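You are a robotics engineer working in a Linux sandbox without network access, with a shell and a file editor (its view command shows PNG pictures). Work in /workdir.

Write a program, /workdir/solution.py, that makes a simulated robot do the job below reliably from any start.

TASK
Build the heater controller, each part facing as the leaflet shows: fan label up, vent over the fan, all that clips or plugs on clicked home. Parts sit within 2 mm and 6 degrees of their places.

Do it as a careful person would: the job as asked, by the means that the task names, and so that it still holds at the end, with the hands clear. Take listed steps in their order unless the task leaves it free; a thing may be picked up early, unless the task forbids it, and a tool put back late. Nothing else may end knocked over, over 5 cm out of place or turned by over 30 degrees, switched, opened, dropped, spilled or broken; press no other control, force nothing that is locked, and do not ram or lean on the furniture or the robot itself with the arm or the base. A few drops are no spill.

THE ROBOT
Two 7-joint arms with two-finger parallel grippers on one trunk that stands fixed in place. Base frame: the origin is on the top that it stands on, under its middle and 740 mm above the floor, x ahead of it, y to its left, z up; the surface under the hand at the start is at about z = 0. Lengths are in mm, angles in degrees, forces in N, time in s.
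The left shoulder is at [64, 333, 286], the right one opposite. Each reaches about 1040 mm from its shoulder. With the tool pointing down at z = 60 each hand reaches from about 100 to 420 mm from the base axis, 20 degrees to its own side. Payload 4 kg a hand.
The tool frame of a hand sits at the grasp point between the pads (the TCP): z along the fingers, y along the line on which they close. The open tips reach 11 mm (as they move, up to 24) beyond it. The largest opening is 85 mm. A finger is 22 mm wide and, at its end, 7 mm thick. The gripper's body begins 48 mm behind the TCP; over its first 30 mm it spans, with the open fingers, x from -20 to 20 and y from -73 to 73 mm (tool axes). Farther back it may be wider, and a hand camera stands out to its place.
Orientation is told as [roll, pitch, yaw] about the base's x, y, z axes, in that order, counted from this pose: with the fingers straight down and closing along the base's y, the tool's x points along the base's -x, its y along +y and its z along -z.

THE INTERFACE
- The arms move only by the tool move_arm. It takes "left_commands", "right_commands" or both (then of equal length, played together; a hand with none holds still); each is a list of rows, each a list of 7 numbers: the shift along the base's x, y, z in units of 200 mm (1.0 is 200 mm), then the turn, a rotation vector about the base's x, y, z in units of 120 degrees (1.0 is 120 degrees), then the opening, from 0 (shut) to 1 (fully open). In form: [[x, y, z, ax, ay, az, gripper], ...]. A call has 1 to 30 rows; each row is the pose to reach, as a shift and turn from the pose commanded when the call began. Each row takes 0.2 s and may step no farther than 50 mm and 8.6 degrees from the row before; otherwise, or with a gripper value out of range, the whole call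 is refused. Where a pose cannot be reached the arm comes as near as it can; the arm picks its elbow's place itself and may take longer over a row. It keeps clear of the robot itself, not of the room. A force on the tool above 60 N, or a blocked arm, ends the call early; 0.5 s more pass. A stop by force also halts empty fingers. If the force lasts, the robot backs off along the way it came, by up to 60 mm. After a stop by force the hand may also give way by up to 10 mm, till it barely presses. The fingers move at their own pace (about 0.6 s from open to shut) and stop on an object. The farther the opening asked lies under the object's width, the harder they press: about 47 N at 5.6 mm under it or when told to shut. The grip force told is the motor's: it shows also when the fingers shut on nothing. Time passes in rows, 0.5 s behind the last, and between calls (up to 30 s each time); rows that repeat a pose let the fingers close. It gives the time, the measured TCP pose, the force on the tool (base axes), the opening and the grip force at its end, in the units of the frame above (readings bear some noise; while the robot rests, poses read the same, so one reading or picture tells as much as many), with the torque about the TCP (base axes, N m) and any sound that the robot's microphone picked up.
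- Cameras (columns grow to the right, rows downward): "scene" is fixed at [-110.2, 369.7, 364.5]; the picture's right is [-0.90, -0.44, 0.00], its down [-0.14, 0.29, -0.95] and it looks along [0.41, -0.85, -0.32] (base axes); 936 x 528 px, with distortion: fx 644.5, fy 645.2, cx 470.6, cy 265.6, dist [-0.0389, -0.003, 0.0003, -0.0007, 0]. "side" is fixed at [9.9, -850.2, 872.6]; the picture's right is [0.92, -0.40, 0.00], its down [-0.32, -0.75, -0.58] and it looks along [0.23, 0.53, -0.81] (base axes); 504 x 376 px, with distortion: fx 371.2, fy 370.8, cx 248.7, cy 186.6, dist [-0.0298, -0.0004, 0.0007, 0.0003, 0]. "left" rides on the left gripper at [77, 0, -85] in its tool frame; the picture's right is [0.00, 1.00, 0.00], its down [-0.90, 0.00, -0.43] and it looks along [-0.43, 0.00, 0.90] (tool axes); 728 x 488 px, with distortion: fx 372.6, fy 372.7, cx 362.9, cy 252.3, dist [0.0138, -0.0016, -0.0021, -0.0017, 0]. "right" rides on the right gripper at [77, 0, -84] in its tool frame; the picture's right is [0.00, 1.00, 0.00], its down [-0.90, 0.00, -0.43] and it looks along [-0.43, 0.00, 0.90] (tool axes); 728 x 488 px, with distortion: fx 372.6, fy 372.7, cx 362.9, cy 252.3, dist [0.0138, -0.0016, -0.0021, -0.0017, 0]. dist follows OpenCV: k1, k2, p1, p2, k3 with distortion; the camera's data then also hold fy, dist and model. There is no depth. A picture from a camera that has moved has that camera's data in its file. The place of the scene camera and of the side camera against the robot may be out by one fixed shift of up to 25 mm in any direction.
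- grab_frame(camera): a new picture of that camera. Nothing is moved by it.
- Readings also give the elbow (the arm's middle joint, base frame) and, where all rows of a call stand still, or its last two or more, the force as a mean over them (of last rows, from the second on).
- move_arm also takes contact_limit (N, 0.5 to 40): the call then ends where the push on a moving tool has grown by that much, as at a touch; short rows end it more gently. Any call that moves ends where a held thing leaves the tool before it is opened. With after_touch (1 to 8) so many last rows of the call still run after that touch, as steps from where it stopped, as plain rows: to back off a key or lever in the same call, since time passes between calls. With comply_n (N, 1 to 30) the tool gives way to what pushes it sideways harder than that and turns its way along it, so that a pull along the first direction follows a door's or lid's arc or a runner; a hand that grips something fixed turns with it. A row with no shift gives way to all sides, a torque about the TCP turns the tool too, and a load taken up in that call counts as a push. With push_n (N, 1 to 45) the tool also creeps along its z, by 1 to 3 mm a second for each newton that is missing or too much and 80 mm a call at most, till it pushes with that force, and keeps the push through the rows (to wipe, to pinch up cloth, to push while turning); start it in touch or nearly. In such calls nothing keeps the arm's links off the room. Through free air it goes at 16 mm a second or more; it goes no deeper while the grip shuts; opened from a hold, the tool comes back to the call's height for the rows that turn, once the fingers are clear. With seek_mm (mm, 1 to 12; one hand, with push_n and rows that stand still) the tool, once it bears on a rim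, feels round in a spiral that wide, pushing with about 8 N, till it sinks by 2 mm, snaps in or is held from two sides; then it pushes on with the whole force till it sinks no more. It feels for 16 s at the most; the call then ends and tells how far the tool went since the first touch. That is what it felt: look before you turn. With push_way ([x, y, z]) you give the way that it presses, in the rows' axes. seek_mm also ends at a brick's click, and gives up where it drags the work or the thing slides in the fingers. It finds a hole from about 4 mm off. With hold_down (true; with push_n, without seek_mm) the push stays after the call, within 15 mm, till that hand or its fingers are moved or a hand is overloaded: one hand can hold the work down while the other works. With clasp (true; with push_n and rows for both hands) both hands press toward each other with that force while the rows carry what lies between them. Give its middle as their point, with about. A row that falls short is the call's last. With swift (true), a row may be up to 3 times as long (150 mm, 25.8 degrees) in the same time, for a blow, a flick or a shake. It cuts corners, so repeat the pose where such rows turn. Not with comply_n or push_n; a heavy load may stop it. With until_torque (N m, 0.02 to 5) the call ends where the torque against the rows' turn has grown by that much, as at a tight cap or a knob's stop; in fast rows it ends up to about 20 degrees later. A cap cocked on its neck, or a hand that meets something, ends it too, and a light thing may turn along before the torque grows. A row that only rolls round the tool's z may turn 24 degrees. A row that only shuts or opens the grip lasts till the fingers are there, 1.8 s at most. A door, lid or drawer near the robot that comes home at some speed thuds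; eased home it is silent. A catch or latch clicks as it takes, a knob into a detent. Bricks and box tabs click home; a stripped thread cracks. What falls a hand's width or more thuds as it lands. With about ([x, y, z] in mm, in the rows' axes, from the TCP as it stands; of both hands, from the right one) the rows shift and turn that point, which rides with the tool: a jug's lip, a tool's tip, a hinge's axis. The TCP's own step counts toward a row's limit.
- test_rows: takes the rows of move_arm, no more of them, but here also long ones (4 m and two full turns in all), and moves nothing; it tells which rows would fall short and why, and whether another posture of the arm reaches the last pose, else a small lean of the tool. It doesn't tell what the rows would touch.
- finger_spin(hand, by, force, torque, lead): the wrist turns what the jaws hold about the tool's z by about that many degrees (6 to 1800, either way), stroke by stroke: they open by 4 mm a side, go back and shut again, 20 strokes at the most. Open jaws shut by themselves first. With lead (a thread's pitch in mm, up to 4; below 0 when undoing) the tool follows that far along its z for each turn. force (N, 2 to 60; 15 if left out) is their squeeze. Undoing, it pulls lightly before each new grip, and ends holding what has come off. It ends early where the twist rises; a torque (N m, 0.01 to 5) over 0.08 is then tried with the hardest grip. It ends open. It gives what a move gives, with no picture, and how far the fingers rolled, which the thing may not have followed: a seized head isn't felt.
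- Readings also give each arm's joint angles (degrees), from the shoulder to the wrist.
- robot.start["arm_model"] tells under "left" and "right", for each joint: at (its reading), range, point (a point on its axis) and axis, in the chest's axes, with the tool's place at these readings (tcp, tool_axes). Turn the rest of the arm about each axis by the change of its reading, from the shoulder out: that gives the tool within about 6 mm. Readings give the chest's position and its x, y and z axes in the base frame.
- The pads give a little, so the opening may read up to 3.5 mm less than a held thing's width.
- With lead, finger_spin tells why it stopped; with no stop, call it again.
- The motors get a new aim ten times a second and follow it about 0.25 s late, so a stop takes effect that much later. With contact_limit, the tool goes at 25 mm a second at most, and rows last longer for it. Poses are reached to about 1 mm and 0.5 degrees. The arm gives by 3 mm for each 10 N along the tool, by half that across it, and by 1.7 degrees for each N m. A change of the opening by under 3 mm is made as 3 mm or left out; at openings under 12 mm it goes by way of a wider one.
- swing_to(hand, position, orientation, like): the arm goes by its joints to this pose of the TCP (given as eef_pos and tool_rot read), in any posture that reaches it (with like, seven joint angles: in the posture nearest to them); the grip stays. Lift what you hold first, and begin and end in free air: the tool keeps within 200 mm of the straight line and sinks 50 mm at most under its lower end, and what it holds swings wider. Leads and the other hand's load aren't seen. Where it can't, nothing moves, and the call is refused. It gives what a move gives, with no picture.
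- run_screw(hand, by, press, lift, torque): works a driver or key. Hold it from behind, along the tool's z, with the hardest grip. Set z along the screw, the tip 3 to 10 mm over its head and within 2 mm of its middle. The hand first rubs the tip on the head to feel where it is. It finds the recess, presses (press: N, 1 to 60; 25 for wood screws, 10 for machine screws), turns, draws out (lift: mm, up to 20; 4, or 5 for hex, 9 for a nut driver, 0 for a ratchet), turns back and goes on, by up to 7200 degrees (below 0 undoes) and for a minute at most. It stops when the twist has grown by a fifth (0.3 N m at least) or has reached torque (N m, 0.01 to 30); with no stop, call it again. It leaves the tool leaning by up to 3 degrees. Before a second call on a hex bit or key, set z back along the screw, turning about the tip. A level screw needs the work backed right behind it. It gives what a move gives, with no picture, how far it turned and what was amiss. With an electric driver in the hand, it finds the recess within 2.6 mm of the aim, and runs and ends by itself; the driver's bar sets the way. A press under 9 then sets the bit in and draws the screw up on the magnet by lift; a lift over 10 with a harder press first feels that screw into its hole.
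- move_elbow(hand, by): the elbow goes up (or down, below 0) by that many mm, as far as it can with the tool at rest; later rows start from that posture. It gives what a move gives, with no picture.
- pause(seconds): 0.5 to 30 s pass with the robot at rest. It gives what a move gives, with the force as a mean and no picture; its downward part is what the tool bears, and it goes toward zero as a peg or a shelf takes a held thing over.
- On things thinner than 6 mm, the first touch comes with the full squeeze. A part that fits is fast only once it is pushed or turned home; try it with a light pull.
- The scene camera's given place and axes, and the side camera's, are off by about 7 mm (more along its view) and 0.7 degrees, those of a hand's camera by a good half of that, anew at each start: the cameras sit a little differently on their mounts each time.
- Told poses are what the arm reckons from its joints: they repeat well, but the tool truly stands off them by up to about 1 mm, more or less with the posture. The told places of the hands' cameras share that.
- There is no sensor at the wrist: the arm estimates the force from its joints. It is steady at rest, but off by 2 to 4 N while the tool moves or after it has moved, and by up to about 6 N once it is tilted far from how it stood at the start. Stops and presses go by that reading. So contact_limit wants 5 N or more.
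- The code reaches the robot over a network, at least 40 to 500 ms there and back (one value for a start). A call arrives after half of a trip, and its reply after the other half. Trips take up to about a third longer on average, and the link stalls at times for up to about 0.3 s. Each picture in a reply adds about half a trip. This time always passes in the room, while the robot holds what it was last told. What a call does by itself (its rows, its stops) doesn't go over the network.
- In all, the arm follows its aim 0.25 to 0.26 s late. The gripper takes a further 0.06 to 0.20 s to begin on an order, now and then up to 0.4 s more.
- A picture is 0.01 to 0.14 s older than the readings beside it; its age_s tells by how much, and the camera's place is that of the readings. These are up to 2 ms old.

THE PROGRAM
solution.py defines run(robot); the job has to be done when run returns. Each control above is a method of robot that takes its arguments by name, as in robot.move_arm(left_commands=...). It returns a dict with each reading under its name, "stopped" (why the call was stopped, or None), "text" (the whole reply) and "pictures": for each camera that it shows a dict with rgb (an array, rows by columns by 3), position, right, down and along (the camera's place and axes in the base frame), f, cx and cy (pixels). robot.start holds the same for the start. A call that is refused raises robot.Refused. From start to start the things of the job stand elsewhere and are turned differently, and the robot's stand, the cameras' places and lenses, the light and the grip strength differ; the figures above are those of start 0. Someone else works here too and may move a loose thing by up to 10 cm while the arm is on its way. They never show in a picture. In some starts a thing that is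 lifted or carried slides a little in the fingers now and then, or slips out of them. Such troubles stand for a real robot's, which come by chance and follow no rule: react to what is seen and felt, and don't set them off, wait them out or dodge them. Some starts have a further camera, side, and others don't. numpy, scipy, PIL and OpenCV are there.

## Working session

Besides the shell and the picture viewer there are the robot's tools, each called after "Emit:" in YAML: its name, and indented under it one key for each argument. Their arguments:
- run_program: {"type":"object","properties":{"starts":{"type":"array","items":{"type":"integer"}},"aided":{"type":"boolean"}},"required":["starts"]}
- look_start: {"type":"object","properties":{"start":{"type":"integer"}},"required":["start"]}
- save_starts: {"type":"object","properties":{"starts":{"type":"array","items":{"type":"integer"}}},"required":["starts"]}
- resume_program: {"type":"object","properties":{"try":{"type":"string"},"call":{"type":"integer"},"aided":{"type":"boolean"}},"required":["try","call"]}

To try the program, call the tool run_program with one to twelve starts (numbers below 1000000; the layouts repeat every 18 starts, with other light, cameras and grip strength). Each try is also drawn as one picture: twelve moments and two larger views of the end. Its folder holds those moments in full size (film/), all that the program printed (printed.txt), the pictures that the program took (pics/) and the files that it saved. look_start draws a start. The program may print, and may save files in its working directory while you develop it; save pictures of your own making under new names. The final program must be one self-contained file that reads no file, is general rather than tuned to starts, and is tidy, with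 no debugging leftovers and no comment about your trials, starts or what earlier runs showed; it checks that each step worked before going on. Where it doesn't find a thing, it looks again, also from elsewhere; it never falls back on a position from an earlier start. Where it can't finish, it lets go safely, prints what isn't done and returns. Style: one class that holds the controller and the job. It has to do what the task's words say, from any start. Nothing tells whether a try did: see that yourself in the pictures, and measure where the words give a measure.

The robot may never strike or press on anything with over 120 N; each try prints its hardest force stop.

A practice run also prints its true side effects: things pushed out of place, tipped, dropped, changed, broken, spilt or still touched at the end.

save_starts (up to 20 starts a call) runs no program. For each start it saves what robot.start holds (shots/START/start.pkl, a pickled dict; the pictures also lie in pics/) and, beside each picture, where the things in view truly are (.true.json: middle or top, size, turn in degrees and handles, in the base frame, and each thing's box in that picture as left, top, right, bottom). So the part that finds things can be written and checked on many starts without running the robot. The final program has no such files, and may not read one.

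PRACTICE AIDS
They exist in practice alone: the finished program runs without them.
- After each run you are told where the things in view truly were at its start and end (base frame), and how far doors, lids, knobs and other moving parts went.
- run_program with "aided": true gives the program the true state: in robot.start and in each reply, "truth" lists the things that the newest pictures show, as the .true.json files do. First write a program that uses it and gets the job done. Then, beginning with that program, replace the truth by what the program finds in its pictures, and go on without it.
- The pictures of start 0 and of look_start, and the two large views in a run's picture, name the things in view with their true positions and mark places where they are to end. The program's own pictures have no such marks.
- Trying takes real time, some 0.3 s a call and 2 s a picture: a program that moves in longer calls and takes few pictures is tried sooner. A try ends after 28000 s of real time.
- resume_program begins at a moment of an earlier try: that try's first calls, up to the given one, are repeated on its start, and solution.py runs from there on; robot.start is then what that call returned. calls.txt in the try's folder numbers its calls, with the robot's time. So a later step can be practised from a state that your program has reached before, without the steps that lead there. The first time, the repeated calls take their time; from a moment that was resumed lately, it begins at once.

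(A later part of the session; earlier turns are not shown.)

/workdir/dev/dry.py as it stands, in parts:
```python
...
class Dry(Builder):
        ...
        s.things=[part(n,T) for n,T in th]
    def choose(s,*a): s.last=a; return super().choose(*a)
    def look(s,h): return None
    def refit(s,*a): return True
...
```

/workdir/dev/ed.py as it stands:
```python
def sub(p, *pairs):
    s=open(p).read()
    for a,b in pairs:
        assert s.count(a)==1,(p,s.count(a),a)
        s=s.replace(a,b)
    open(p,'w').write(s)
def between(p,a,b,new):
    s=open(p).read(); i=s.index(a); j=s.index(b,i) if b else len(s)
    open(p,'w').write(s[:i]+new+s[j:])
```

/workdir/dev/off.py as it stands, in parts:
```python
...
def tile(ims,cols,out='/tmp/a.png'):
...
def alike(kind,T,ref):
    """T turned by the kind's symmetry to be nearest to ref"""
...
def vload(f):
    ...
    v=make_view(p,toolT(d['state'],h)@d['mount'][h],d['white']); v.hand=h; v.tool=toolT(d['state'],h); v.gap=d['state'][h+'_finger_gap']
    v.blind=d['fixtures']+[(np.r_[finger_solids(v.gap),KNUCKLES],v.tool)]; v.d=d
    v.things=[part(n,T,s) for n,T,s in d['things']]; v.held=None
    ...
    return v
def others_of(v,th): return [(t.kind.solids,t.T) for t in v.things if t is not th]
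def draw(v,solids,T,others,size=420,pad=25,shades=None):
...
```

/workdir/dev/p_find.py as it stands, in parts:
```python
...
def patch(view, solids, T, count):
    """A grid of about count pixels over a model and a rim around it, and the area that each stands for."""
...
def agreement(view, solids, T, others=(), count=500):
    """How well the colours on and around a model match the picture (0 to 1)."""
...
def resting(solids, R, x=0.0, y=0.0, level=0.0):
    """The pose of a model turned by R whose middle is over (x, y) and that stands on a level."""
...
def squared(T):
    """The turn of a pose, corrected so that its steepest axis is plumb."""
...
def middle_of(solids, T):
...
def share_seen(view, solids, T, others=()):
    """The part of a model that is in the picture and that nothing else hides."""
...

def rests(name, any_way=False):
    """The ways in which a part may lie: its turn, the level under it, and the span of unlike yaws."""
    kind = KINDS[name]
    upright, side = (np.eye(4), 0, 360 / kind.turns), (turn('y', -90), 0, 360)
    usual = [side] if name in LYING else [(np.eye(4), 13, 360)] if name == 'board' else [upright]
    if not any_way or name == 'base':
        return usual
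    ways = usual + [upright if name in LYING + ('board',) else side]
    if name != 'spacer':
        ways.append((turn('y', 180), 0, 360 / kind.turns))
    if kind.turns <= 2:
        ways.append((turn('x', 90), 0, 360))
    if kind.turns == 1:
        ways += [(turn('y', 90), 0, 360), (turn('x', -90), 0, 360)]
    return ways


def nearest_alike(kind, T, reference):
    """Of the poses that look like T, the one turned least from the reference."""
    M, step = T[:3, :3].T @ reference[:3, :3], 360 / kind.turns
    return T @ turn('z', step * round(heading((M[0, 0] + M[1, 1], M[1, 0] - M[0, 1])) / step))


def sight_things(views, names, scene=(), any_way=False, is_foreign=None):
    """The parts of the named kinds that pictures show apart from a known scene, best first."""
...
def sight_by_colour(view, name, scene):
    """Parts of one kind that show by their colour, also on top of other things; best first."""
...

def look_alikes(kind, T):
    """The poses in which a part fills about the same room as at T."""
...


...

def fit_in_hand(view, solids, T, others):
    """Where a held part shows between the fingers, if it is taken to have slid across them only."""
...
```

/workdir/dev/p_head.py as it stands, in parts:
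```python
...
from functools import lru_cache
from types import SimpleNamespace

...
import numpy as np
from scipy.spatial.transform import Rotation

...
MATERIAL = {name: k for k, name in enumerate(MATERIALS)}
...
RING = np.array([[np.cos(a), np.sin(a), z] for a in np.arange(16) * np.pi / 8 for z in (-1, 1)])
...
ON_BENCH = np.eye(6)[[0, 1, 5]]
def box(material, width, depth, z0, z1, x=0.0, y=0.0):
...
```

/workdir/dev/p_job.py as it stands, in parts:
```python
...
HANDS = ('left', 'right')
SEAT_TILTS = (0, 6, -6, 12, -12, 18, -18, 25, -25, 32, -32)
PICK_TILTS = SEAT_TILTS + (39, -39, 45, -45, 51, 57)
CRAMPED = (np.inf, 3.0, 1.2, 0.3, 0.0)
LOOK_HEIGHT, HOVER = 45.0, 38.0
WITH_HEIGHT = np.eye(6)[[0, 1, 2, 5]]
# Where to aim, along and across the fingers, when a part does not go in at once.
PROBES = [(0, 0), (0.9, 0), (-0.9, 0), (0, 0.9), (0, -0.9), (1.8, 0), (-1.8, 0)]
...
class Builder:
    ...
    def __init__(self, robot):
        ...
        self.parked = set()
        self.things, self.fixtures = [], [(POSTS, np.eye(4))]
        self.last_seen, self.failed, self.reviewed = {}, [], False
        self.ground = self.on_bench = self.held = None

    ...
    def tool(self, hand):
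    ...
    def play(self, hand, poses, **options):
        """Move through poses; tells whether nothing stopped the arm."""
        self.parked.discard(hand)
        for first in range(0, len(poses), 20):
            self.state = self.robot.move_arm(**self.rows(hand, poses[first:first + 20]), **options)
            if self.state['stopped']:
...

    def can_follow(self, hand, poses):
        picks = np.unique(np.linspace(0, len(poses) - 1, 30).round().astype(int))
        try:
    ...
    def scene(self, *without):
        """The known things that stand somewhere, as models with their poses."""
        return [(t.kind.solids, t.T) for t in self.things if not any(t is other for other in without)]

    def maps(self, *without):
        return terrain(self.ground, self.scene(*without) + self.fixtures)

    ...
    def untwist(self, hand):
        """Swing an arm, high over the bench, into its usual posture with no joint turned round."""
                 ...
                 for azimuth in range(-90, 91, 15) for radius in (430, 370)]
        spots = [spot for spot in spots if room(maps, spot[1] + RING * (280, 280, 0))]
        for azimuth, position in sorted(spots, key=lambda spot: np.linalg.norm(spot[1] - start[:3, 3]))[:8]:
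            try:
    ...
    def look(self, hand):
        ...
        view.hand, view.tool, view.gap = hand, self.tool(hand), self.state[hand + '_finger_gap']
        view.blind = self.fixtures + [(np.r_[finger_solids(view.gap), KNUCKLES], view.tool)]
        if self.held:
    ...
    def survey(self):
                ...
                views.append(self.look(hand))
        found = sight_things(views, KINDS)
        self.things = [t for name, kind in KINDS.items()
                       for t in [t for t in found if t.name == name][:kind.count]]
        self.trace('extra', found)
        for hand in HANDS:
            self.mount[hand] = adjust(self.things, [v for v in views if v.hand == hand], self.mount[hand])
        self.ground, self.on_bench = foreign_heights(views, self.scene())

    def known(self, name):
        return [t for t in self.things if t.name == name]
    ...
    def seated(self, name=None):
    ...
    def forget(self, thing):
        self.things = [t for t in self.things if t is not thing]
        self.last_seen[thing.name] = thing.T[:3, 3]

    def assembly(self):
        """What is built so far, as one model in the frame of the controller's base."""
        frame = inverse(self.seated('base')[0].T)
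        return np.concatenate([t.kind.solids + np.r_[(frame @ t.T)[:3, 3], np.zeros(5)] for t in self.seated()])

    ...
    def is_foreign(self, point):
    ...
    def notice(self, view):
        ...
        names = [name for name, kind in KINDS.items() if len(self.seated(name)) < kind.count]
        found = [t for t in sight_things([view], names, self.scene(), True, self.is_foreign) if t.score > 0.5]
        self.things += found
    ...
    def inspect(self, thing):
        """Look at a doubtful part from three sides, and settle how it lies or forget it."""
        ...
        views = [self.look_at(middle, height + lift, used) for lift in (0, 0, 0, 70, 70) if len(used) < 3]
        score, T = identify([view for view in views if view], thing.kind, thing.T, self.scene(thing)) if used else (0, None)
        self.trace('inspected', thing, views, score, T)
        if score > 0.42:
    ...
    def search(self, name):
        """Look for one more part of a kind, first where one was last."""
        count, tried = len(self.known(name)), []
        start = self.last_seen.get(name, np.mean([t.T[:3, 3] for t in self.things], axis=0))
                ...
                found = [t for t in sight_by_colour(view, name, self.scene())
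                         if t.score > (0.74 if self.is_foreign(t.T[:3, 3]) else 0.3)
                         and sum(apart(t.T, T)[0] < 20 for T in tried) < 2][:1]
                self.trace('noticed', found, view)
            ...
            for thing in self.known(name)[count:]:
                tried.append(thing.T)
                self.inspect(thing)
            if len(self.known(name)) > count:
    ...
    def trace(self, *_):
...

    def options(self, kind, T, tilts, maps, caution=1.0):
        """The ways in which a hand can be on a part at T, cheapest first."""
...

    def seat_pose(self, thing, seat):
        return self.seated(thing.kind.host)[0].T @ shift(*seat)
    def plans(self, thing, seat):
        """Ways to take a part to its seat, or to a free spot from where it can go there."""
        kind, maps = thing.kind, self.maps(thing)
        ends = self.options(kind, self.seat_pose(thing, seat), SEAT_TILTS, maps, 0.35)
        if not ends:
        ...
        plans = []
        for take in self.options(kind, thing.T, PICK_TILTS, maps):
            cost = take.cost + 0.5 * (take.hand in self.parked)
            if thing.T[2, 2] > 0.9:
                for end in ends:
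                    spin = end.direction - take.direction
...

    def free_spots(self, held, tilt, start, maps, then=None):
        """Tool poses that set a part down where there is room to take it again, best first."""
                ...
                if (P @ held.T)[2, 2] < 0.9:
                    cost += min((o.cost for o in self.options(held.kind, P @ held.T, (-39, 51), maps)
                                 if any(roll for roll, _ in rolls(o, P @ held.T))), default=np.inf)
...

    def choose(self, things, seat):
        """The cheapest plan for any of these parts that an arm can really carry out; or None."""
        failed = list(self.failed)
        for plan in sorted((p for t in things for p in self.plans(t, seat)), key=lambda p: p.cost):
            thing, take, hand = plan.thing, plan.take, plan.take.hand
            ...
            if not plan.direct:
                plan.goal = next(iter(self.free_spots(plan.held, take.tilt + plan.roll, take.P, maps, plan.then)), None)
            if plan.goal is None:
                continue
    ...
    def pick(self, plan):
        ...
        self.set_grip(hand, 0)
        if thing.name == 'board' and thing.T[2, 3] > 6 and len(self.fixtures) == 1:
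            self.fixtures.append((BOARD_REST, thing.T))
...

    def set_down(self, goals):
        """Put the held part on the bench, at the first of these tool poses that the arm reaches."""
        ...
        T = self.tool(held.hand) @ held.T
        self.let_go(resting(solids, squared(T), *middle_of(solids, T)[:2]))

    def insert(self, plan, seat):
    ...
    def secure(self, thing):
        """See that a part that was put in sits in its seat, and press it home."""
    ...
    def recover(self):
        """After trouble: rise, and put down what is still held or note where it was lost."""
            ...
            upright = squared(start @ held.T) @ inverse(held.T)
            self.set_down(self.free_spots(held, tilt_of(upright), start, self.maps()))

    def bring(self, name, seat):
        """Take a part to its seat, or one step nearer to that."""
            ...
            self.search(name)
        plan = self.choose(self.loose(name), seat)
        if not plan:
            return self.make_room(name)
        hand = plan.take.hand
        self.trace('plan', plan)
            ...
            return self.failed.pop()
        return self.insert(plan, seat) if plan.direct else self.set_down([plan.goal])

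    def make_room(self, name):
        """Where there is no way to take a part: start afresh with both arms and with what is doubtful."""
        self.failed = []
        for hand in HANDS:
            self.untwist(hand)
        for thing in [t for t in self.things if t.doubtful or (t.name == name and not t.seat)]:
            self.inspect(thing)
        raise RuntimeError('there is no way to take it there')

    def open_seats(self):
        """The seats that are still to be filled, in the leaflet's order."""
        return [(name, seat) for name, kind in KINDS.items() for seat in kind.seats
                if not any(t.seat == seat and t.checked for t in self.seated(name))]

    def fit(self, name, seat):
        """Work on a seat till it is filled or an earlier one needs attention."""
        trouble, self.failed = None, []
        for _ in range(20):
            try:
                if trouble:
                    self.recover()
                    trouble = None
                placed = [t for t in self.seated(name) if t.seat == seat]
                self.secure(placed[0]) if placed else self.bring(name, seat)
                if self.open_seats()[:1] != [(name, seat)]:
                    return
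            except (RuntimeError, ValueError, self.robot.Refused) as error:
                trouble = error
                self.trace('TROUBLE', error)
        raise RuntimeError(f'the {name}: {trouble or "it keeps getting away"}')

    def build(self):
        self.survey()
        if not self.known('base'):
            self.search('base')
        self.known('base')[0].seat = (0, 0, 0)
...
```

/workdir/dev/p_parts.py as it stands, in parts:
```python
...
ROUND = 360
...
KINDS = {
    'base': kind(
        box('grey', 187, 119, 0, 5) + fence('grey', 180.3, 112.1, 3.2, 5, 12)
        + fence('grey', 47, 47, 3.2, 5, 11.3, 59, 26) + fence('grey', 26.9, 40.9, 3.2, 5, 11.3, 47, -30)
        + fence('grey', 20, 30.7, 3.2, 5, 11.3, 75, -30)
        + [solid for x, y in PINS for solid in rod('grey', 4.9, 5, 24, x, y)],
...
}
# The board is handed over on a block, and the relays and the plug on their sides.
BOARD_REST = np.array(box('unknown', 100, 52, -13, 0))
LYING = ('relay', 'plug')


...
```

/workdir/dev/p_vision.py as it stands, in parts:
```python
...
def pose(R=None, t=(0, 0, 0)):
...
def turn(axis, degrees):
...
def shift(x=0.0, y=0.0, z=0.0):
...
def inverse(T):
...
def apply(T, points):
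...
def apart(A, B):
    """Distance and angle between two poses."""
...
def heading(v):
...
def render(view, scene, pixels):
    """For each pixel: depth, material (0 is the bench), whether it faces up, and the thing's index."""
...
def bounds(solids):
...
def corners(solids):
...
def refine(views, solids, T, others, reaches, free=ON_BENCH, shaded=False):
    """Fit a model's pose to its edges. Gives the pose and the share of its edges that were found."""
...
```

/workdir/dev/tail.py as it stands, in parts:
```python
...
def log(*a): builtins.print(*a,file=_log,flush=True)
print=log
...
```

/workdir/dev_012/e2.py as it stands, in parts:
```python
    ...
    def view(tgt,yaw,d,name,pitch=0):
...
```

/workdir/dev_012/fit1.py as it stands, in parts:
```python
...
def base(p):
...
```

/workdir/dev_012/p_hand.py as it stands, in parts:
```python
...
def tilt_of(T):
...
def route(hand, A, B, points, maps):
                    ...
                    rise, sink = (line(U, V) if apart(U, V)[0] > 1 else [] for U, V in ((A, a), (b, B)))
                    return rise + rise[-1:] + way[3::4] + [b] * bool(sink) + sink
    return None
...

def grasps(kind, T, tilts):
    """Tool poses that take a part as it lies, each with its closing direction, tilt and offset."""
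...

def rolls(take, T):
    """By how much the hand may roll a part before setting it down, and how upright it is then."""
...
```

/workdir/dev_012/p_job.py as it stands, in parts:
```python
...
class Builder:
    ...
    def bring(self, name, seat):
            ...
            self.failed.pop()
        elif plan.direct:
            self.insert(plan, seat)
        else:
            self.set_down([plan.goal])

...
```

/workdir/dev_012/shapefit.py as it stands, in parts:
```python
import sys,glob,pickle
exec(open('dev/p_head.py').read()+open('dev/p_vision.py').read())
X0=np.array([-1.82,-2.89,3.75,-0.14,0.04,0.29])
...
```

```bash
cd /workdir && cp -r dev dev_015 && python3 - <<'E'
exec(open('dev/ed.py').read())
# ---- parts
sub('dev/p_parts.py',
("""# The board is handed over on a block, and the relays and the plug on their sides.
BOARD_REST = np.array(box('unknown', 100, 52, -13, 0))
LYING = ('relay', 'plug')
""","""# The board is handed over on a rest, and the relays and the plug on their sides.
BOARD_REST = np.array(box('blue', 80, 44, -13, -9) + box('blue', 8, 44, -9, 0, 34) + box('blue', 8, 44, -9, 0, -34))
LYING = ('relay', 'plug')
# Wide parts stay face up wherever they land, and a spacer's ends are alike.
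WIDE = ('base', 'board', 'hood')
NEVER_UPSIDE_DOWN = WIDE + ('spacer',)
"""))
# ---- find
between('dev/p_find.py','def rests(name','def nearest_alike','''def rests(name, any_way=False):
    """The ways in which a part may lie: its turn, the level under it, and the span of unlike yaws."""
    kind = KINDS[name]
    upright, side = (np.eye(4), 0, 360 / kind.turns), (turn('y', -90), 0, 360)
    ways = [side, upright] if name in LYING else [upright]
    if name == 'board':
        ways.insert(0, (np.eye(4), 13, 360))
    if not any_way or name in WIDE:
        return ways if any_way else ways[:1]
    if name not in LYING:
        ways.append(side)
    if name not in NEVER_UPSIDE_DOWN:
        ways.append((turn('y', 180), 0, 360 / kind.turns))
    if kind.turns <= 2:
        ways.append((turn('x', 90), 0, 360))
    if kind.turns == 1:
        ways += [(turn('y', 90), 0, 360), (turn('x', -90), 0, 360)]
    return ways


''')
between('dev/p_find.py','def look_alikes(','def fit_in_hand','''def look_alikes(name, T):
    """The poses in which a part fills about the same room as at T."""
    kind, poses = KINDS[name], []
    size, middle = np.ptp(bounds(kind.solids), axis=0), shift(*np.mean(bounds(kind.solids), axis=0))
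    for spin in (0, 30, 60) if kind.turns == ROUND else (0,):
        for R in Rotation.create_group('O').as_matrix():
            U = T @ middle @ turn('z', spin) @ pose(R) @ inverse(middle)
            if (np.abs(np.abs(R) @ size - size).max() < 2.5 and (U[2, 2] > -0.5 or name not in NEVER_UPSIDE_DOWN)
                    and all(apart(nearest_alike(kind, U, V), V)[1] > 20 for V in poses)):
                poses.append(U)
    return poses


def holes_seen(view, solids, T, others):
    """How many of the pixels in a model's holes are darker than the face around, less those that are not."""
    pixels, each = patch(view, solids, T, 3000)
    _, material, up, owner = render(view, [(solids, T)] + list(others), pixels)
    hole = (owner == 0) & (material == MATERIAL['hole'])
    if hole.sum() < 4:
        return 0.0
    light = np.log(view.rgb[pixels[:, 1], pixels[:, 0]].sum(1) + 10)
    away = cdist(pixels, pixels[hole]).min(1)
    around = (owner == 0) & ~hole & (up == (up[hole].mean() > 0.5)) & (away < 1.5 + 0.4 * np.sqrt(each * hole.sum()))
    if around.sum() < 4:
        return 0.0
    return each * float(np.sum(np.clip(np.median(light[around]) - light[hole], 0, 0.5) - 0.15))


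def identify(views, name, T, others):
    """How a part near T really lies, by pictures from several sides: its score and its pose."""
    kind, fits = KINDS[name], []
    for U in look_alikes(name, T):
        for free, trust in ((ON_BENCH, 1.0), (np.eye(6), 0.9)):
            V, quality = refine(views, kind.solids, U, others, (10, 6, 3, 2.5), free)
            shares = [share_seen(view, kind.solids, V, others) + 0.01 for view in views]
            match = np.average([agreement(view, kind.solids, V, others, 2000) for view in views], weights=shares)
            score = trust * np.sqrt(quality * min(1.0, max(shares) / 0.7)) * match
            holes = sum(holes_seen(view, kind.solids, V, others) for view in views) if name != 'spacer' else 0
            fits.append((score * (1 + 0.3 * np.tanh(holes / 12)), score, V))
    _, score, T = max(fits, key=lambda fit: fit[0])
    if kind.turns == ROUND:
        T = T @ turn('z', heading(T[2]))
    middle = middle_of(kind.solids, T)
    flat = resting(kind.solids, squared(T), *middle[:2])
    level = apart(T, flat)[1] < (2.5 if name in WIDE else 9) and middle[2] < middle_of(kind.solids, flat)[2] + 2.5
    return score, flat if level else T


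''')
sub('dev/p_head.py',("from scipy.spatial.transform","from scipy.spatial.distance import cdist\nfrom scipy.spatial.transform"))
E
python3 - <<'E'
import os; os.chdir('/workdir')
exec(open('dev/off.py').read())
ims=[]
for f in ['015_start2/v042','015_start11/v037','015_start11/v036','015_start15/v033','015_start15/v031']:
    v=vload('runs/'+f+'.pkl'); T=v.d['fixtures'][1][1]; v.blind=[v.blind[0],v.blind[-1]]
    ims.append(draw(v,BOARD_REST,T,[],size=520))
tile(ims,3)
E
```

```text
(no output)
```

View /tmp/a.png

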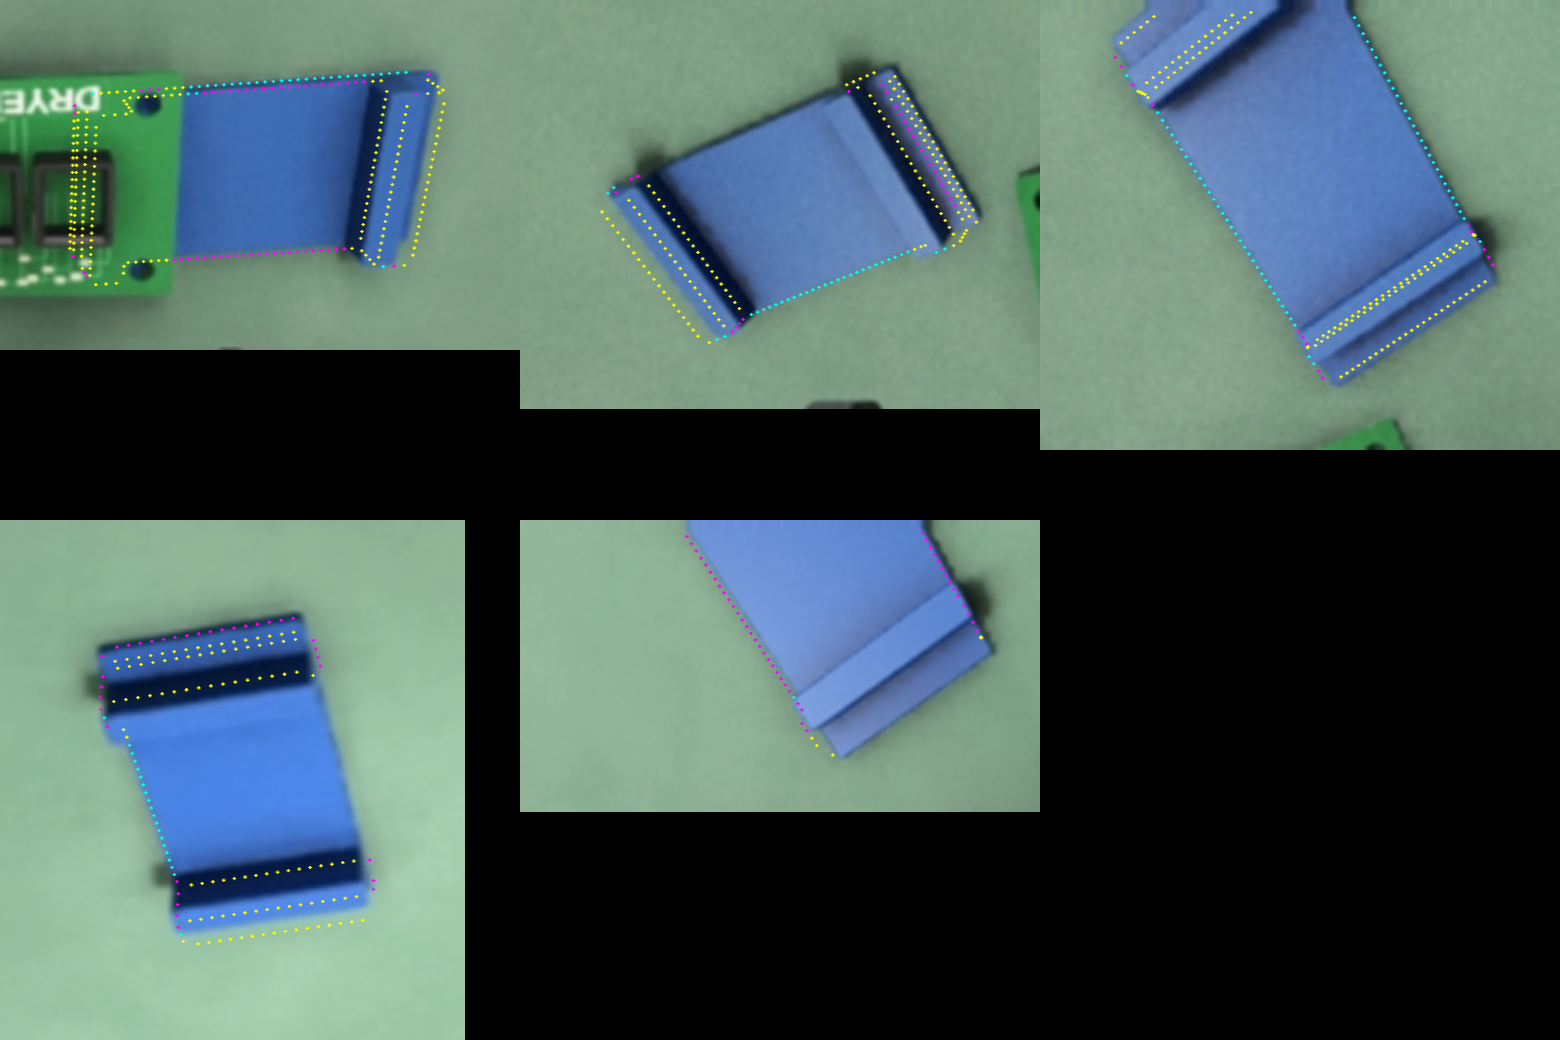

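```bash
cd /workdir && python3 - <<'E'
exec(open('dev/ed.py').read())
sub('dev/p_parts.py',("box('blue', 80, 44, -13, -9) + box('blue', 8, 44, -9, 0, 34) + box('blue', 8, 44, -9, 0, -34)",
 "box('blue', 80, 44, -13, -10) + box('blue', 8, 44, -10, 0, 30) + box('blue', 8, 44, -10, 0, -30)"))
# ---- hand
sub('dev/p_hand.py',
("return rise + rise[-1:] + way[3::4] + [b] * bool(sink) + sink","return rise + rise[-1:] + way[3::4] + [b] + sink"))
between('dev/p_hand.py','def grasps(','def rolls(','''def levelled(T, point, closing):
    """A part's pose, turned about a point till a closing direction is level and a face looks up; or None."""
    across = T[:3, 2] if abs(closing @ T[:3, 2]) < 0.5 else T[:3, 0]
    up = max((side * u for u in (across, np.cross(across, closing)) for side in (1, -1)), key=lambda u: u[2])
    if up[2] < 0.82:
        return None
    R = turn('z', heading(closing)) @ pose(np.array([closing, np.cross(up, closing), up]))
    return shift(*point) @ R @ shift(*-point) @ T


def grasps(kind, actual, tilts):
    """Tool poses that take a part as it lies, each with its closing direction, tilt and offset."""
    point = apply(actual, kind.point)
    for direction, width in kind.grips.items():
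        closing = (actual @ turn('z', direction))[:3, 0]
        T = levelled(actual, point, closing)
        if T is None or (kind.turns == ROUND and T[2, 2] < 0.5 and abs(closing[2]) > 0.14):
            continue
        level = max(0.0, apply(T, corners(kind.solids))[:, 2].min()) + (kind.floor if T[2, 2] > 0.9 else 0)
        for tilt in tilts:
            P, steep = stance(point, heading(closing) - 90, tilt), abs(tilt) > 20
            # A leaning finger slides along its end, and then rises, till its low corner is clear.
            sine = P[2, 0]
            slide = np.clip((level + 1.4 - point[2]) / abs(sine) + 11, 0, 6) * np.sign(tilt) if steep else 0
            for offset in (0, 3.5, -3.5) if not steep and kind.turns == 2 else (0,):
                lack = max(-4.0 if abs(tilt) < 30 and abs(T[2, 2]) < 0.5 else 0.0,
                           level + 1.4 + 11 * abs(sine) - (slide + offset) * sine - point[2])
                P = shift(z=lack) @ stance(point, heading(closing) - 90, tilt) @ shift(slide + offset, 0, -tip_reach(width))
                yield SimpleNamespace(direction=direction, tilt=tilt, offset=offset, width=width, P=actual @ inverse(T) @ P)


def rough_grasps(kind, actual):
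    """Tool poses that take a small part by any two opposite sides, also near an end or its top."""
    point, size = middle_of(kind.solids, actual), np.ptp(bounds(kind.solids), axis=0)
    sides = [(turn('z', a)[:3, 0], size[a // 90 % 2]) for a in range(0, 360, 30 if kind.turns == ROUND else 90)]
    for axis, width in sides + [(np.array([0, 0, side]), size[2]) for side in (1, -1)]:
        closing = actual[:3, :3] @ axis
        T = levelled(actual, point, closing)
        curved = kind.turns == ROUND and not axis[2] and abs(actual[2, 2]) < 0.7
        if T is None or (curved and abs(closing[2]) > 0.14):
            continue
        heights = apply(T, corners(kind.solids))[:, 2]
        low = max(0.0, heights.min()) + 1.4
        for tip in {max(low, point[2] - 6), point[2] - 2 if curved else heights.max() - 4.5}:
            for tilt, offset in product((0, 15, -15), (0, 4, -4, 8, -8)):
                P = stance((*point[:2], tip), heading(closing) - 90, tilt) @ shift(offset, 0, -tip_reach(width))
                lack = max(0.0, low - apply(P, grasp_points(width))[:, 2].min())
                if tip + lack < (point[2] - 1.5 if curved else heights.max() - 4):
                    yield SimpleNamespace(tilt=tilt, offset=offset, width=width, P=actual @ inverse(T) @ shift(z=lack) @ P)


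''')
sub('dev/p_head.py',("from types import","from itertools import product\nfrom types import"))
# ---- job
J='dev/p_job.py'
sub(J,
("""        self.things, self.fixtures = [], [(POSTS, np.eye(4))]
        self.last_seen, self.failed, self.reviewed = {}, [], False
""","""        self.things, self.fixtures = [], []
        self.last_seen, self.refuted = {}, []
        self.failed, self.troubles, self.reviewed = [], [], False
"""),
("""        self.parked.discard(hand)
        for first""","""        self.parked.discard(hand)
        poses = [P for ends in zip([self.tool(hand)] + poses, poses) for P in line(*ends, 48)]
        for first"""),
("""    def can_follow(self, hand, poses):
        picks""","""    def from_other_arm(self, hand, P):
        \"\"\"How far a hand at P is from the other arm as that stands.\"\"\"
        other = HANDS[hand == 'left']
        joints = [SHOULDERS[other], self.state[other + '_elbow'], *apply(self.tool(other), [(0, 0, -WRIST), (0, 0, 0)])]
        middles = np.concatenate([np.linspace(*ends, 12) for ends in zip(joints, joints[1:])])
        radii = np.repeat([60, 60, 125], 12)
        return (cdist(apply(P, hand_points(50)[::4]), middles[2:]) - radii[2:]).min()

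    def can_follow(self, hand, poses):
        if min(self.from_other_arm(hand, P) for P in poses) < min(0, self.from_other_arm(hand, self.tool(hand)) - 5):
            return False
        picks"""),
("""        return [(t.kind.solids, t.T) for t in self.things if not any(t is other for other in without)]""",
 """        return [(t.kind.solids, t.T) for t in self.things if not any(t is other for other in without)] + self.fixtures"""),
("self.scene(*without) + self.fixtures)","self.scene(*without) + [(POSTS, np.eye(4))])"),
("view.blind = self.fixtures + [(np.r_","view.blind = [(POSTS, np.eye(4)), (np.r_"),
("""        spots = [spot for spot in spots if room(maps, spot[1] + RING * (280, 280, 0))]
""","""        spots = [(azimuth, position) for azimuth, position in spots if room(maps, position + RING * (280, 280, 0))
                 and self.from_other_arm(hand, stance(position, azimuth + 180)) > 80]
"""),
("""        found = sight_things(views, KINDS)
        self.things = [t for name, kind in KINDS.items()
                       for t in [t for t in found if t.name == name][:kind.count]]
""","""        found = sight_things(views, KINDS)
        self.things = [t for t in found if t.name == 'base'][:1]
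        found = sorted((t for t in found if self.credit(t) > 0.45), key=self.credit, reverse=True)
        self.things = [t for name, kind in KINDS.items() for t in [t for t in found if t.name == name][:kind.count]]
        for thing in self.things:
            thing.doubtful = self.credit(thing) < 0.52
"""),
("""    def known(self, name):""","""    def credit(self, thing):
        \"\"\"How much a sighting counts: less far from the base, where other work lies, or if it was false before.\"\"\"
        middle = middle_of(thing.kind.solids, thing.T)
        far = max([np.linalg.norm(middle - base.T[:3, 3]) - KIT_RADIUS for base in self.known('base')] + [0])
        if np.linalg.norm(middle[:2] - self.last_seen.get(thing.name, np.full(3, np.inf))[:2]) < 150:
            far = 0
        refuted = sum(name == thing.name and np.linalg.norm(middle - place) < 25 for name, place in self.refuted)
        return thing.score - min(far / 200, 0.3) - (refuted > 1)

    def known(self, name):"""),
("self.is_foreign) if t.score > 0.5]","self.is_foreign) if self.credit(t) > 0.5]"),
("""        score, T = identify([view for view in views if view], thing.kind, thing.T, self.scene(thing)) if used else (0, None)
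""","""        views = [view for view in views if view]
        score, T = identify(views, thing.name, thing.T, self.scene(thing)) if views else (0, None)
"""),
("""        else:
            self.things = [t for t in self.things if t is not thing]

    def search""","""        else:
            self.things = [t for t in self.things if t is not thing]
            self.refuted.append((thing.name, middle))
            if thing.name not in self.last_seen:
                self.ground = terrain(self.ground, [(solids, thing.T)])[0]

    def search"""),
("count, tried = len(self.known(name)), []","count = len(self.known(name))"),
("""                         if t.score > (0.74 if self.is_foreign(t.T[:3, 3]) else 0.3)
                         and sum(apart(t.T, T)[0] < 20 for T in tried) < 2][:1]""",
"""                         if self.credit(t) > (0.52 if self.is_foreign(t.T[:3, 3]) else 0.3)][:1]"""),
("                tried.append(thing.T)\n",""),
("LOOK_HEIGHT, HOVER = 45.0, 38.0\n","LOOK_HEIGHT, HOVER = 45.0, 38.0\nKIT_RADIUS = 470.0\n"),
)
between(J,'    def options(','    def seat_pose','''    @staticmethod
    def options(candidates, maps, caution=1.0):
        """Those of these grasps for which there is room, each with a hand that reaches it, cheapest first."""
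        found = []
        for grasp in candidates:
            strains = [strain(hand, grasp.P) for hand in HANDS]
            if np.isfinite(min(strains)):
                cost = (caution * CRAMPED[room(maps, apply(grasp.P, grasp_points(grasp.width)))]
                        + abs(grasp.tilt) / 40 + abs(grasp.offset) / 10)
                found += [SimpleNamespace(hand=hand, cost=cost + s, **vars(grasp))
                          for hand, s in zip(HANDS, strains) if np.isfinite(cost + s)]
        return sorted(found, key=lambda o: o.cost)

''')
sub(J,
("self.options(kind, self.seat_pose(thing, seat), SEAT_TILTS, maps, 0.35)","self.options(grasps(kind, self.seat_pose(thing, seat), SEAT_TILTS), maps, 0.35)"),
("self.options(kind, thing.T, PICK_TILTS, maps)","self.options(grasps(kind, thing.T, PICK_TILTS), maps)"),
("            if thing.T[2, 2] > 0.9:\n                for end","            if thing.T[2, 2] > 0.82:\n                for end"),
("self.options(held.kind, P @ held.T, (-39, 51), maps)","self.options(grasps(held.kind, P @ held.T, (-39, 51)), maps)"),
("""    def free_spots(self""","""    def plans_aside(self, thing):
        \"\"\"Ways to take a part, gripped anyhow, to a free spot.\"\"\"
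        candidates = grasps(thing.kind, thing.T, SEAT_TILTS) if thing.name in WIDE else rough_grasps(thing.kind, thing.T)
        return [SimpleNamespace(thing=thing, take=take, goal=None, roll=0, then=None, cost=take.cost)
                for take in self.options(candidates, self.maps(thing))]

    def free_spots(self"""),
("""    def choose(self, things, seat):
        \"\"\"The cheapest plan for any of these parts that an arm can really carry out; or None.\"\"\"""",
"""    def choose(self, plans):
        \"\"\"The cheapest of these plans that an arm can really carry out; or None.\"\"\""""),
("sorted((p for t in things for p in self.plans(t, seat)), key=lambda p: p.cost)","sorted(plans, key=lambda p: p.cost)"),
("""                plan.goal = next(iter(self.free_spots(plan.held, take.tilt + plan.roll, take.P, maps, plan.then)), None)
""","""                plan.spots = self.free_spots(plan.held, take.tilt + plan.roll, take.P, maps, plan.then)
                plan.goal = next(iter(plan.spots), None)
"""),
("""        if thing.name == 'board' and thing.T[2, 3] > 6 and len(self.fixtures) == 1:""",
 """        if thing.name == 'board' and thing.T[2, 3] > 6 and 'board' not in self.last_seen:"""),
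("""        plan = self.choose(self.loose(name), seat)
        if not plan:
            return self.make_room(name)
        hand""","""        plan = self.choose(p for thing in self.loose(name) for p in self.plans(thing, seat)) or self.make_room(name)
        hand"""),
("else self.set_down([plan.goal])","else self.set_down(plan.spots)"),
("""            self.set_down(self.free_spots(held, tilt_of(upright), start, self.maps()))
""","""            self.set_down(self.free_spots(held, tilt_of(upright), start, self.maps()))
            self.things[-1].doubtful = True
"""),
)
between(J,'    def make_room','    def open_seats','''    def make_room(self, name):
        """Where there is no way to bring a part: start afresh with both arms and with what is doubtful,
        or, every other time, give a plan that moves the part or a neighbour aside."""
        trouble, self.failed = 'there is no way to take it there', []
        if self.troubles[-1:] == [trouble]:
            loose = [t for t in self.things if not t.seat and not t.doubtful]
            gaps = [min(cdist(apply(t.T, part_points(t.name)), apply(own.T, part_points(name))).min()
                        for own in self.loose(name)) for t in loose]
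            for gap, thing in sorted(zip(gaps, loose), key=lambda pair: pair[0]):
                plan = gap < 40 and self.choose(self.plans_aside(thing))
                if plan:
                    self.troubles.append(None)
                    return plan
        for hand in HANDS:
            self.untwist(hand)
        for thing in [t for t in self.things if t.doubtful or (t.name == name and not t.seat)]:
            self.inspect(thing)
        raise RuntimeError(trouble)

''')
between(J,'    def fit(self','    def build','''    def fit(self, name, seat):
        """Work on a seat till it is filled or an earlier one needs attention."""
        trouble, self.troubles, self.failed = None, [], []
        for _ in range(30):
            try:
                if trouble:
                    self.recover()
                    trouble = None
                placed = [t for t in self.seated(name) if t.seat == seat]
                self.secure(placed[0]) if placed else self.bring(name, seat)
                if self.open_seats()[:1] != [(name, seat)]:
                    return
            except (RuntimeError, ValueError, self.robot.Refused) as error:
                trouble = str(error)
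                self.trace('TROUBLE', error)
                self.troubles.append(trouble)
                if self.troubles.count(trouble) > 4:
                    break
        raise RuntimeError(f'the {name}: {trouble or "it keeps getting away"}')

''')
sub('dev/off.py',("v.blind=d['fixtures']+[(np.r_","v.fixtures=[(BOARD_REST,T) for s,T in d['fixtures'] if len(s)<5]; v.blind=[(POSTS,np.eye(4)),(np.r_"),
 ("for t in v.things if t is not th]","for t in v.things if t is not th]+v.fixtures"))
sub('dev/dry.py',("    def choose(s,*a): s.last=a; return super().choose(*a)\n",""))
E
cat > dev/e7.py <<'E'
exec(open('dev/off.py').read())
ims=[]
for run,ks,name in [('015_start15',(43,44,45),'clip'),('015_start15',(38,39,40),'clip'),('015_start15',(51,52,53),'clip'),('015_start13',(562,563,564),'clip'),('015_start13',(579,580,581),'clip'),('015_start13',(567,568,569),'clip'),('015_start15',(262,263,264),'sensor'),('015_start13',(30,31,32),'spacer')]:
    V=[vload(f'runs/{run}/v{k:03d}.pkl') for k in ks]; v=V[-1]
    th=min((t for t in v.things if t.name==name and not t.seat),key=lambda t:np.linalg.norm((t.T-v.tool)[:2,3]))
    o=others_of(v,th); s,T=identify(V,name,th.T,o)
    ev=[round(sum(holes_seen(w,th.kind.solids,U,o) for w in V)) for U in [T]+[T@shift(z=bounds(th.kind.solids)[1][2])@turn('x',180)]]
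    print(run,ks,name,round(s,2),'up',T[2,:3],'axis',T[:3,2],ev)
    ims+=[draw(w,th.kind.solids,T,o,size=260,pad=8) for w in V]
tile(ims,6)
E
python3 dev/e7.py
```

```text
015_start15 (43, 44, 45) clip 0.57 up [ 1.  0. -0.] axis [-0.43 -0.9  -0.  ] [7, -2]
015_start15 (38, 39, 40) clip 0.67 up [0. 0. 1.] axis [0. 0. 1.] [0, -28]
015_start15 (51, 52, 53) clip 0.65 up [0. 0. 1.] axis [0. 0. 1.] [0, -15]
015_start13 (562, 563, 564) clip 0.49 up [ 0.  0. -1.] axis [ 0.  0. -1.] [61, 0]
015_start13 (579, 580, 581) clip 0.51 up [ 0.  0. -1.] axis [ 0.  0. -1.] [66, 0]
015_start13 (567, 568, 569) clip 0.67 up [0. 0. 1.] axis [ 0. -0.  1.] [0, -26]
015_start15 (262, 263, 264) sensor 0.59 up [0. 0. 1.] axis [0. 0. 1.] [38, -24]
015_start13 (30, 31, 32) spacer 0.58 up [1. 0. 0.] axis [-0.91  0.42  0.  ] [14, 14]
```

View /tmp/a.png

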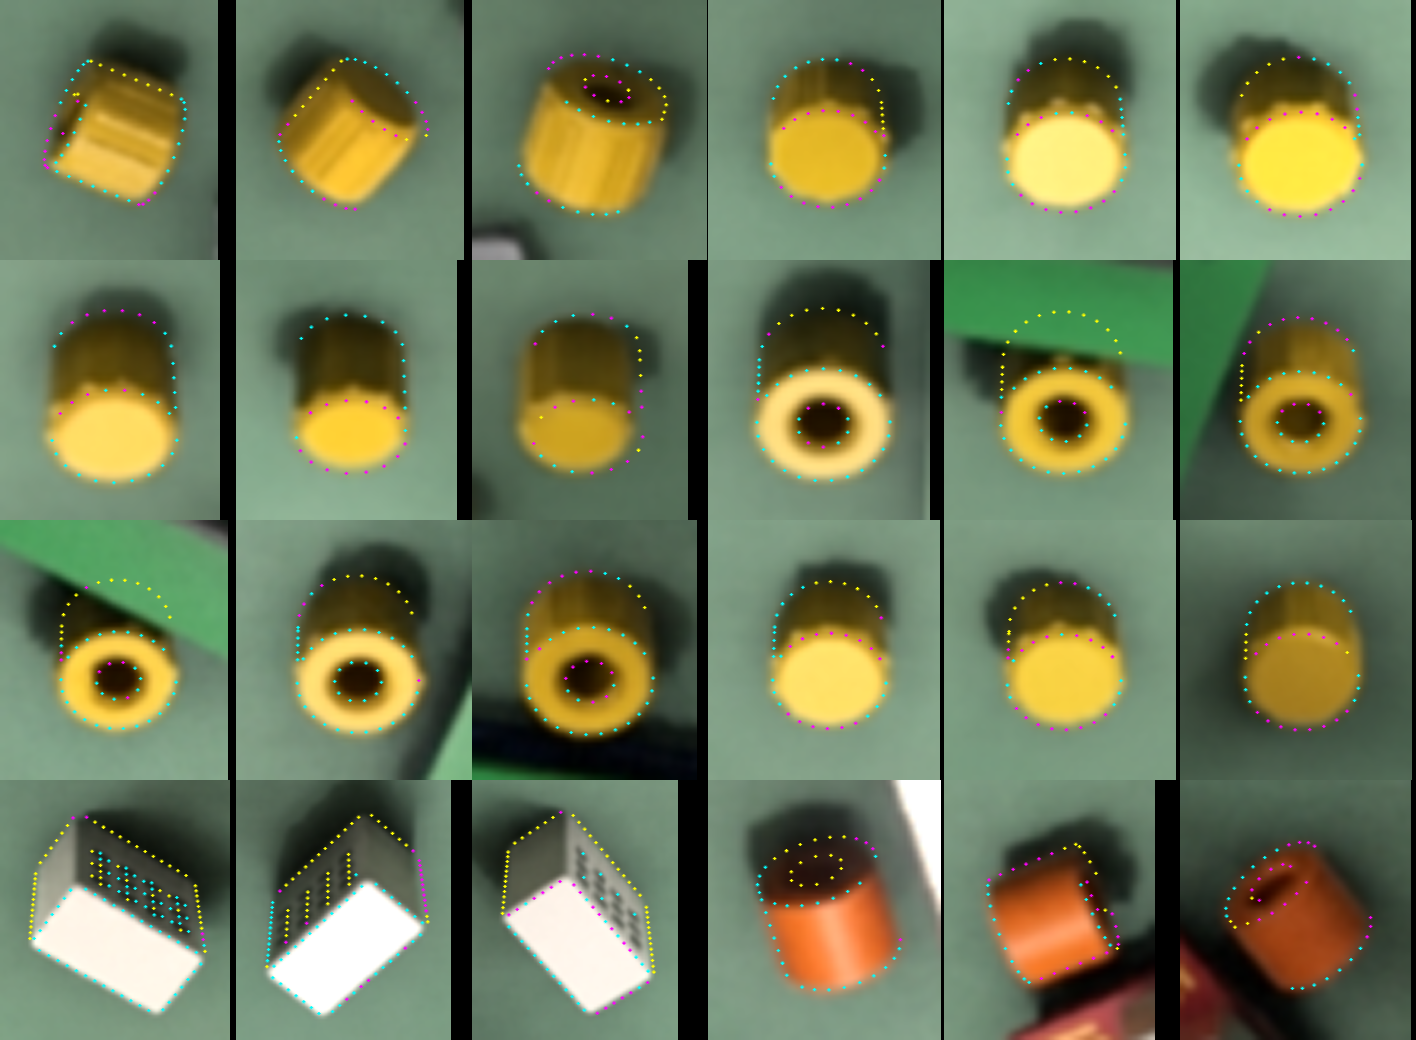

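```bash
cd /workdir && python3 - <<'E'
exec(open('dev/ed.py').read())
sub('dev/p_job.py',("""        return self.insert(plan, seat) if plan.direct else self.set_down(plan.spots)
""","""        if plan.direct:
            return self.insert(plan, seat)
        return self.set_down(plan.spots, doubtful=plan.roll != 0 and name not in LYING)
"""),
("""self.maps()))
            self.things[-1].doubtful = True
""","""self.maps()), doubtful=True)
"""),
("def set_down(self, goals):","def set_down(self, goals, doubtful):"),
("*middle_of(solids, T)[:2]))\n","*middle_of(solids, T)[:2]), doubtful=doubtful)\n"))
E
cat > dev/e8.py <<'E'
exec(open('dev/off.py').read())
ims=[]
for run,ks,ins in [('015_start2',(38,39,40),(41,42,43)),('015_start11',(33,34,35),(36,37,38)),('015_start13',(86,87,88),(86,87,88)),('015_start15',(29,30),(31,32,33))]:
    best=None
    for k in ks:
        v=vload(f'runs/{run}/v{k:03d}.pkl'); sc=[(t.kind.solids,t.T) for t in v.things if t.name!='board']+v.fixtures
        t0=time.time(); a=sight_things([v],['board'],sc,True); b=sight_by_colour(v,'board',sc)
        print(run,k,[(round(t.score,2),t.T[:3,3].round(),round(heading(t.T[:3,0]))) for t in a],[(round(t.score,2),t.T[:3,3].round(),round(heading(t.T[:3,0]))) for t in b],round(time.time()-t0,1))
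        if best is None and a+b: best=(a+b)[0]
    if best:
        V=[vload(f'runs/{run}/v{k:03d}.pkl') for k in ins]
        s,T=identify(V,'board',best.T,sc); print('   ->',round(s,2),T[:3,3],T[2,:3],heading(T[:3,0]))
        ims+=[draw(w,best.kind.solids,T,sc,size=400,pad=8) for w in V]
tile(ims,4)
E
python3 dev/e8.py
```

```text
015_start2 38 [] [] 1.4
015_start2 39 [] [(np.float64(0.54), array([336., 218.,  13.]), -148)] 1.7
015_start2 40 [] [(np.float64(0.5), array([334., 213.,  13.]), -145)] 2.0
   -> 0.58 [339.63 217.59   7.15] [-0.14  0.01  0.99] -144.3501558261186
015_start11 33 [(np.float64(0.63), array([ 364., -179.,   13.]), -67)] [(np.float64(0.63), array([ 364., -179.,   13.]), -67)] 1.6
015_start11 34 [] [] 1.1
015_start11 35 [] [(np.float64(0.44), array([ 358., -289.,   13.]), -76)] 1.3
   -> 0.0 [ 363.75 -169.08    0.05] [-0. -0.  1.] -66.5441485647773
015_start13 86 [] [(np.float64(0.59), array([ 340., -238.,   13.]), -90)] 2.5
015_start13 87 [] [] 1.7
015_start13 88 [] [(np.float64(0.59), array([ 340., -239.,   13.]), -90)] 2.2
   -> 0.54 [ 340.09 -238.31   13.05] [0. 0. 1.] -90.03376818211811
015_start15 29 [] [] 1.2
015_start15 30 [] [(np.float64(0.44), array([ 358., -347.,    0.]), -89)] 2.0
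   -> 0.48 [ 359.55 -347.76    7.77] [ 0.15 -0.01  0.99] -87.10039102378406
```

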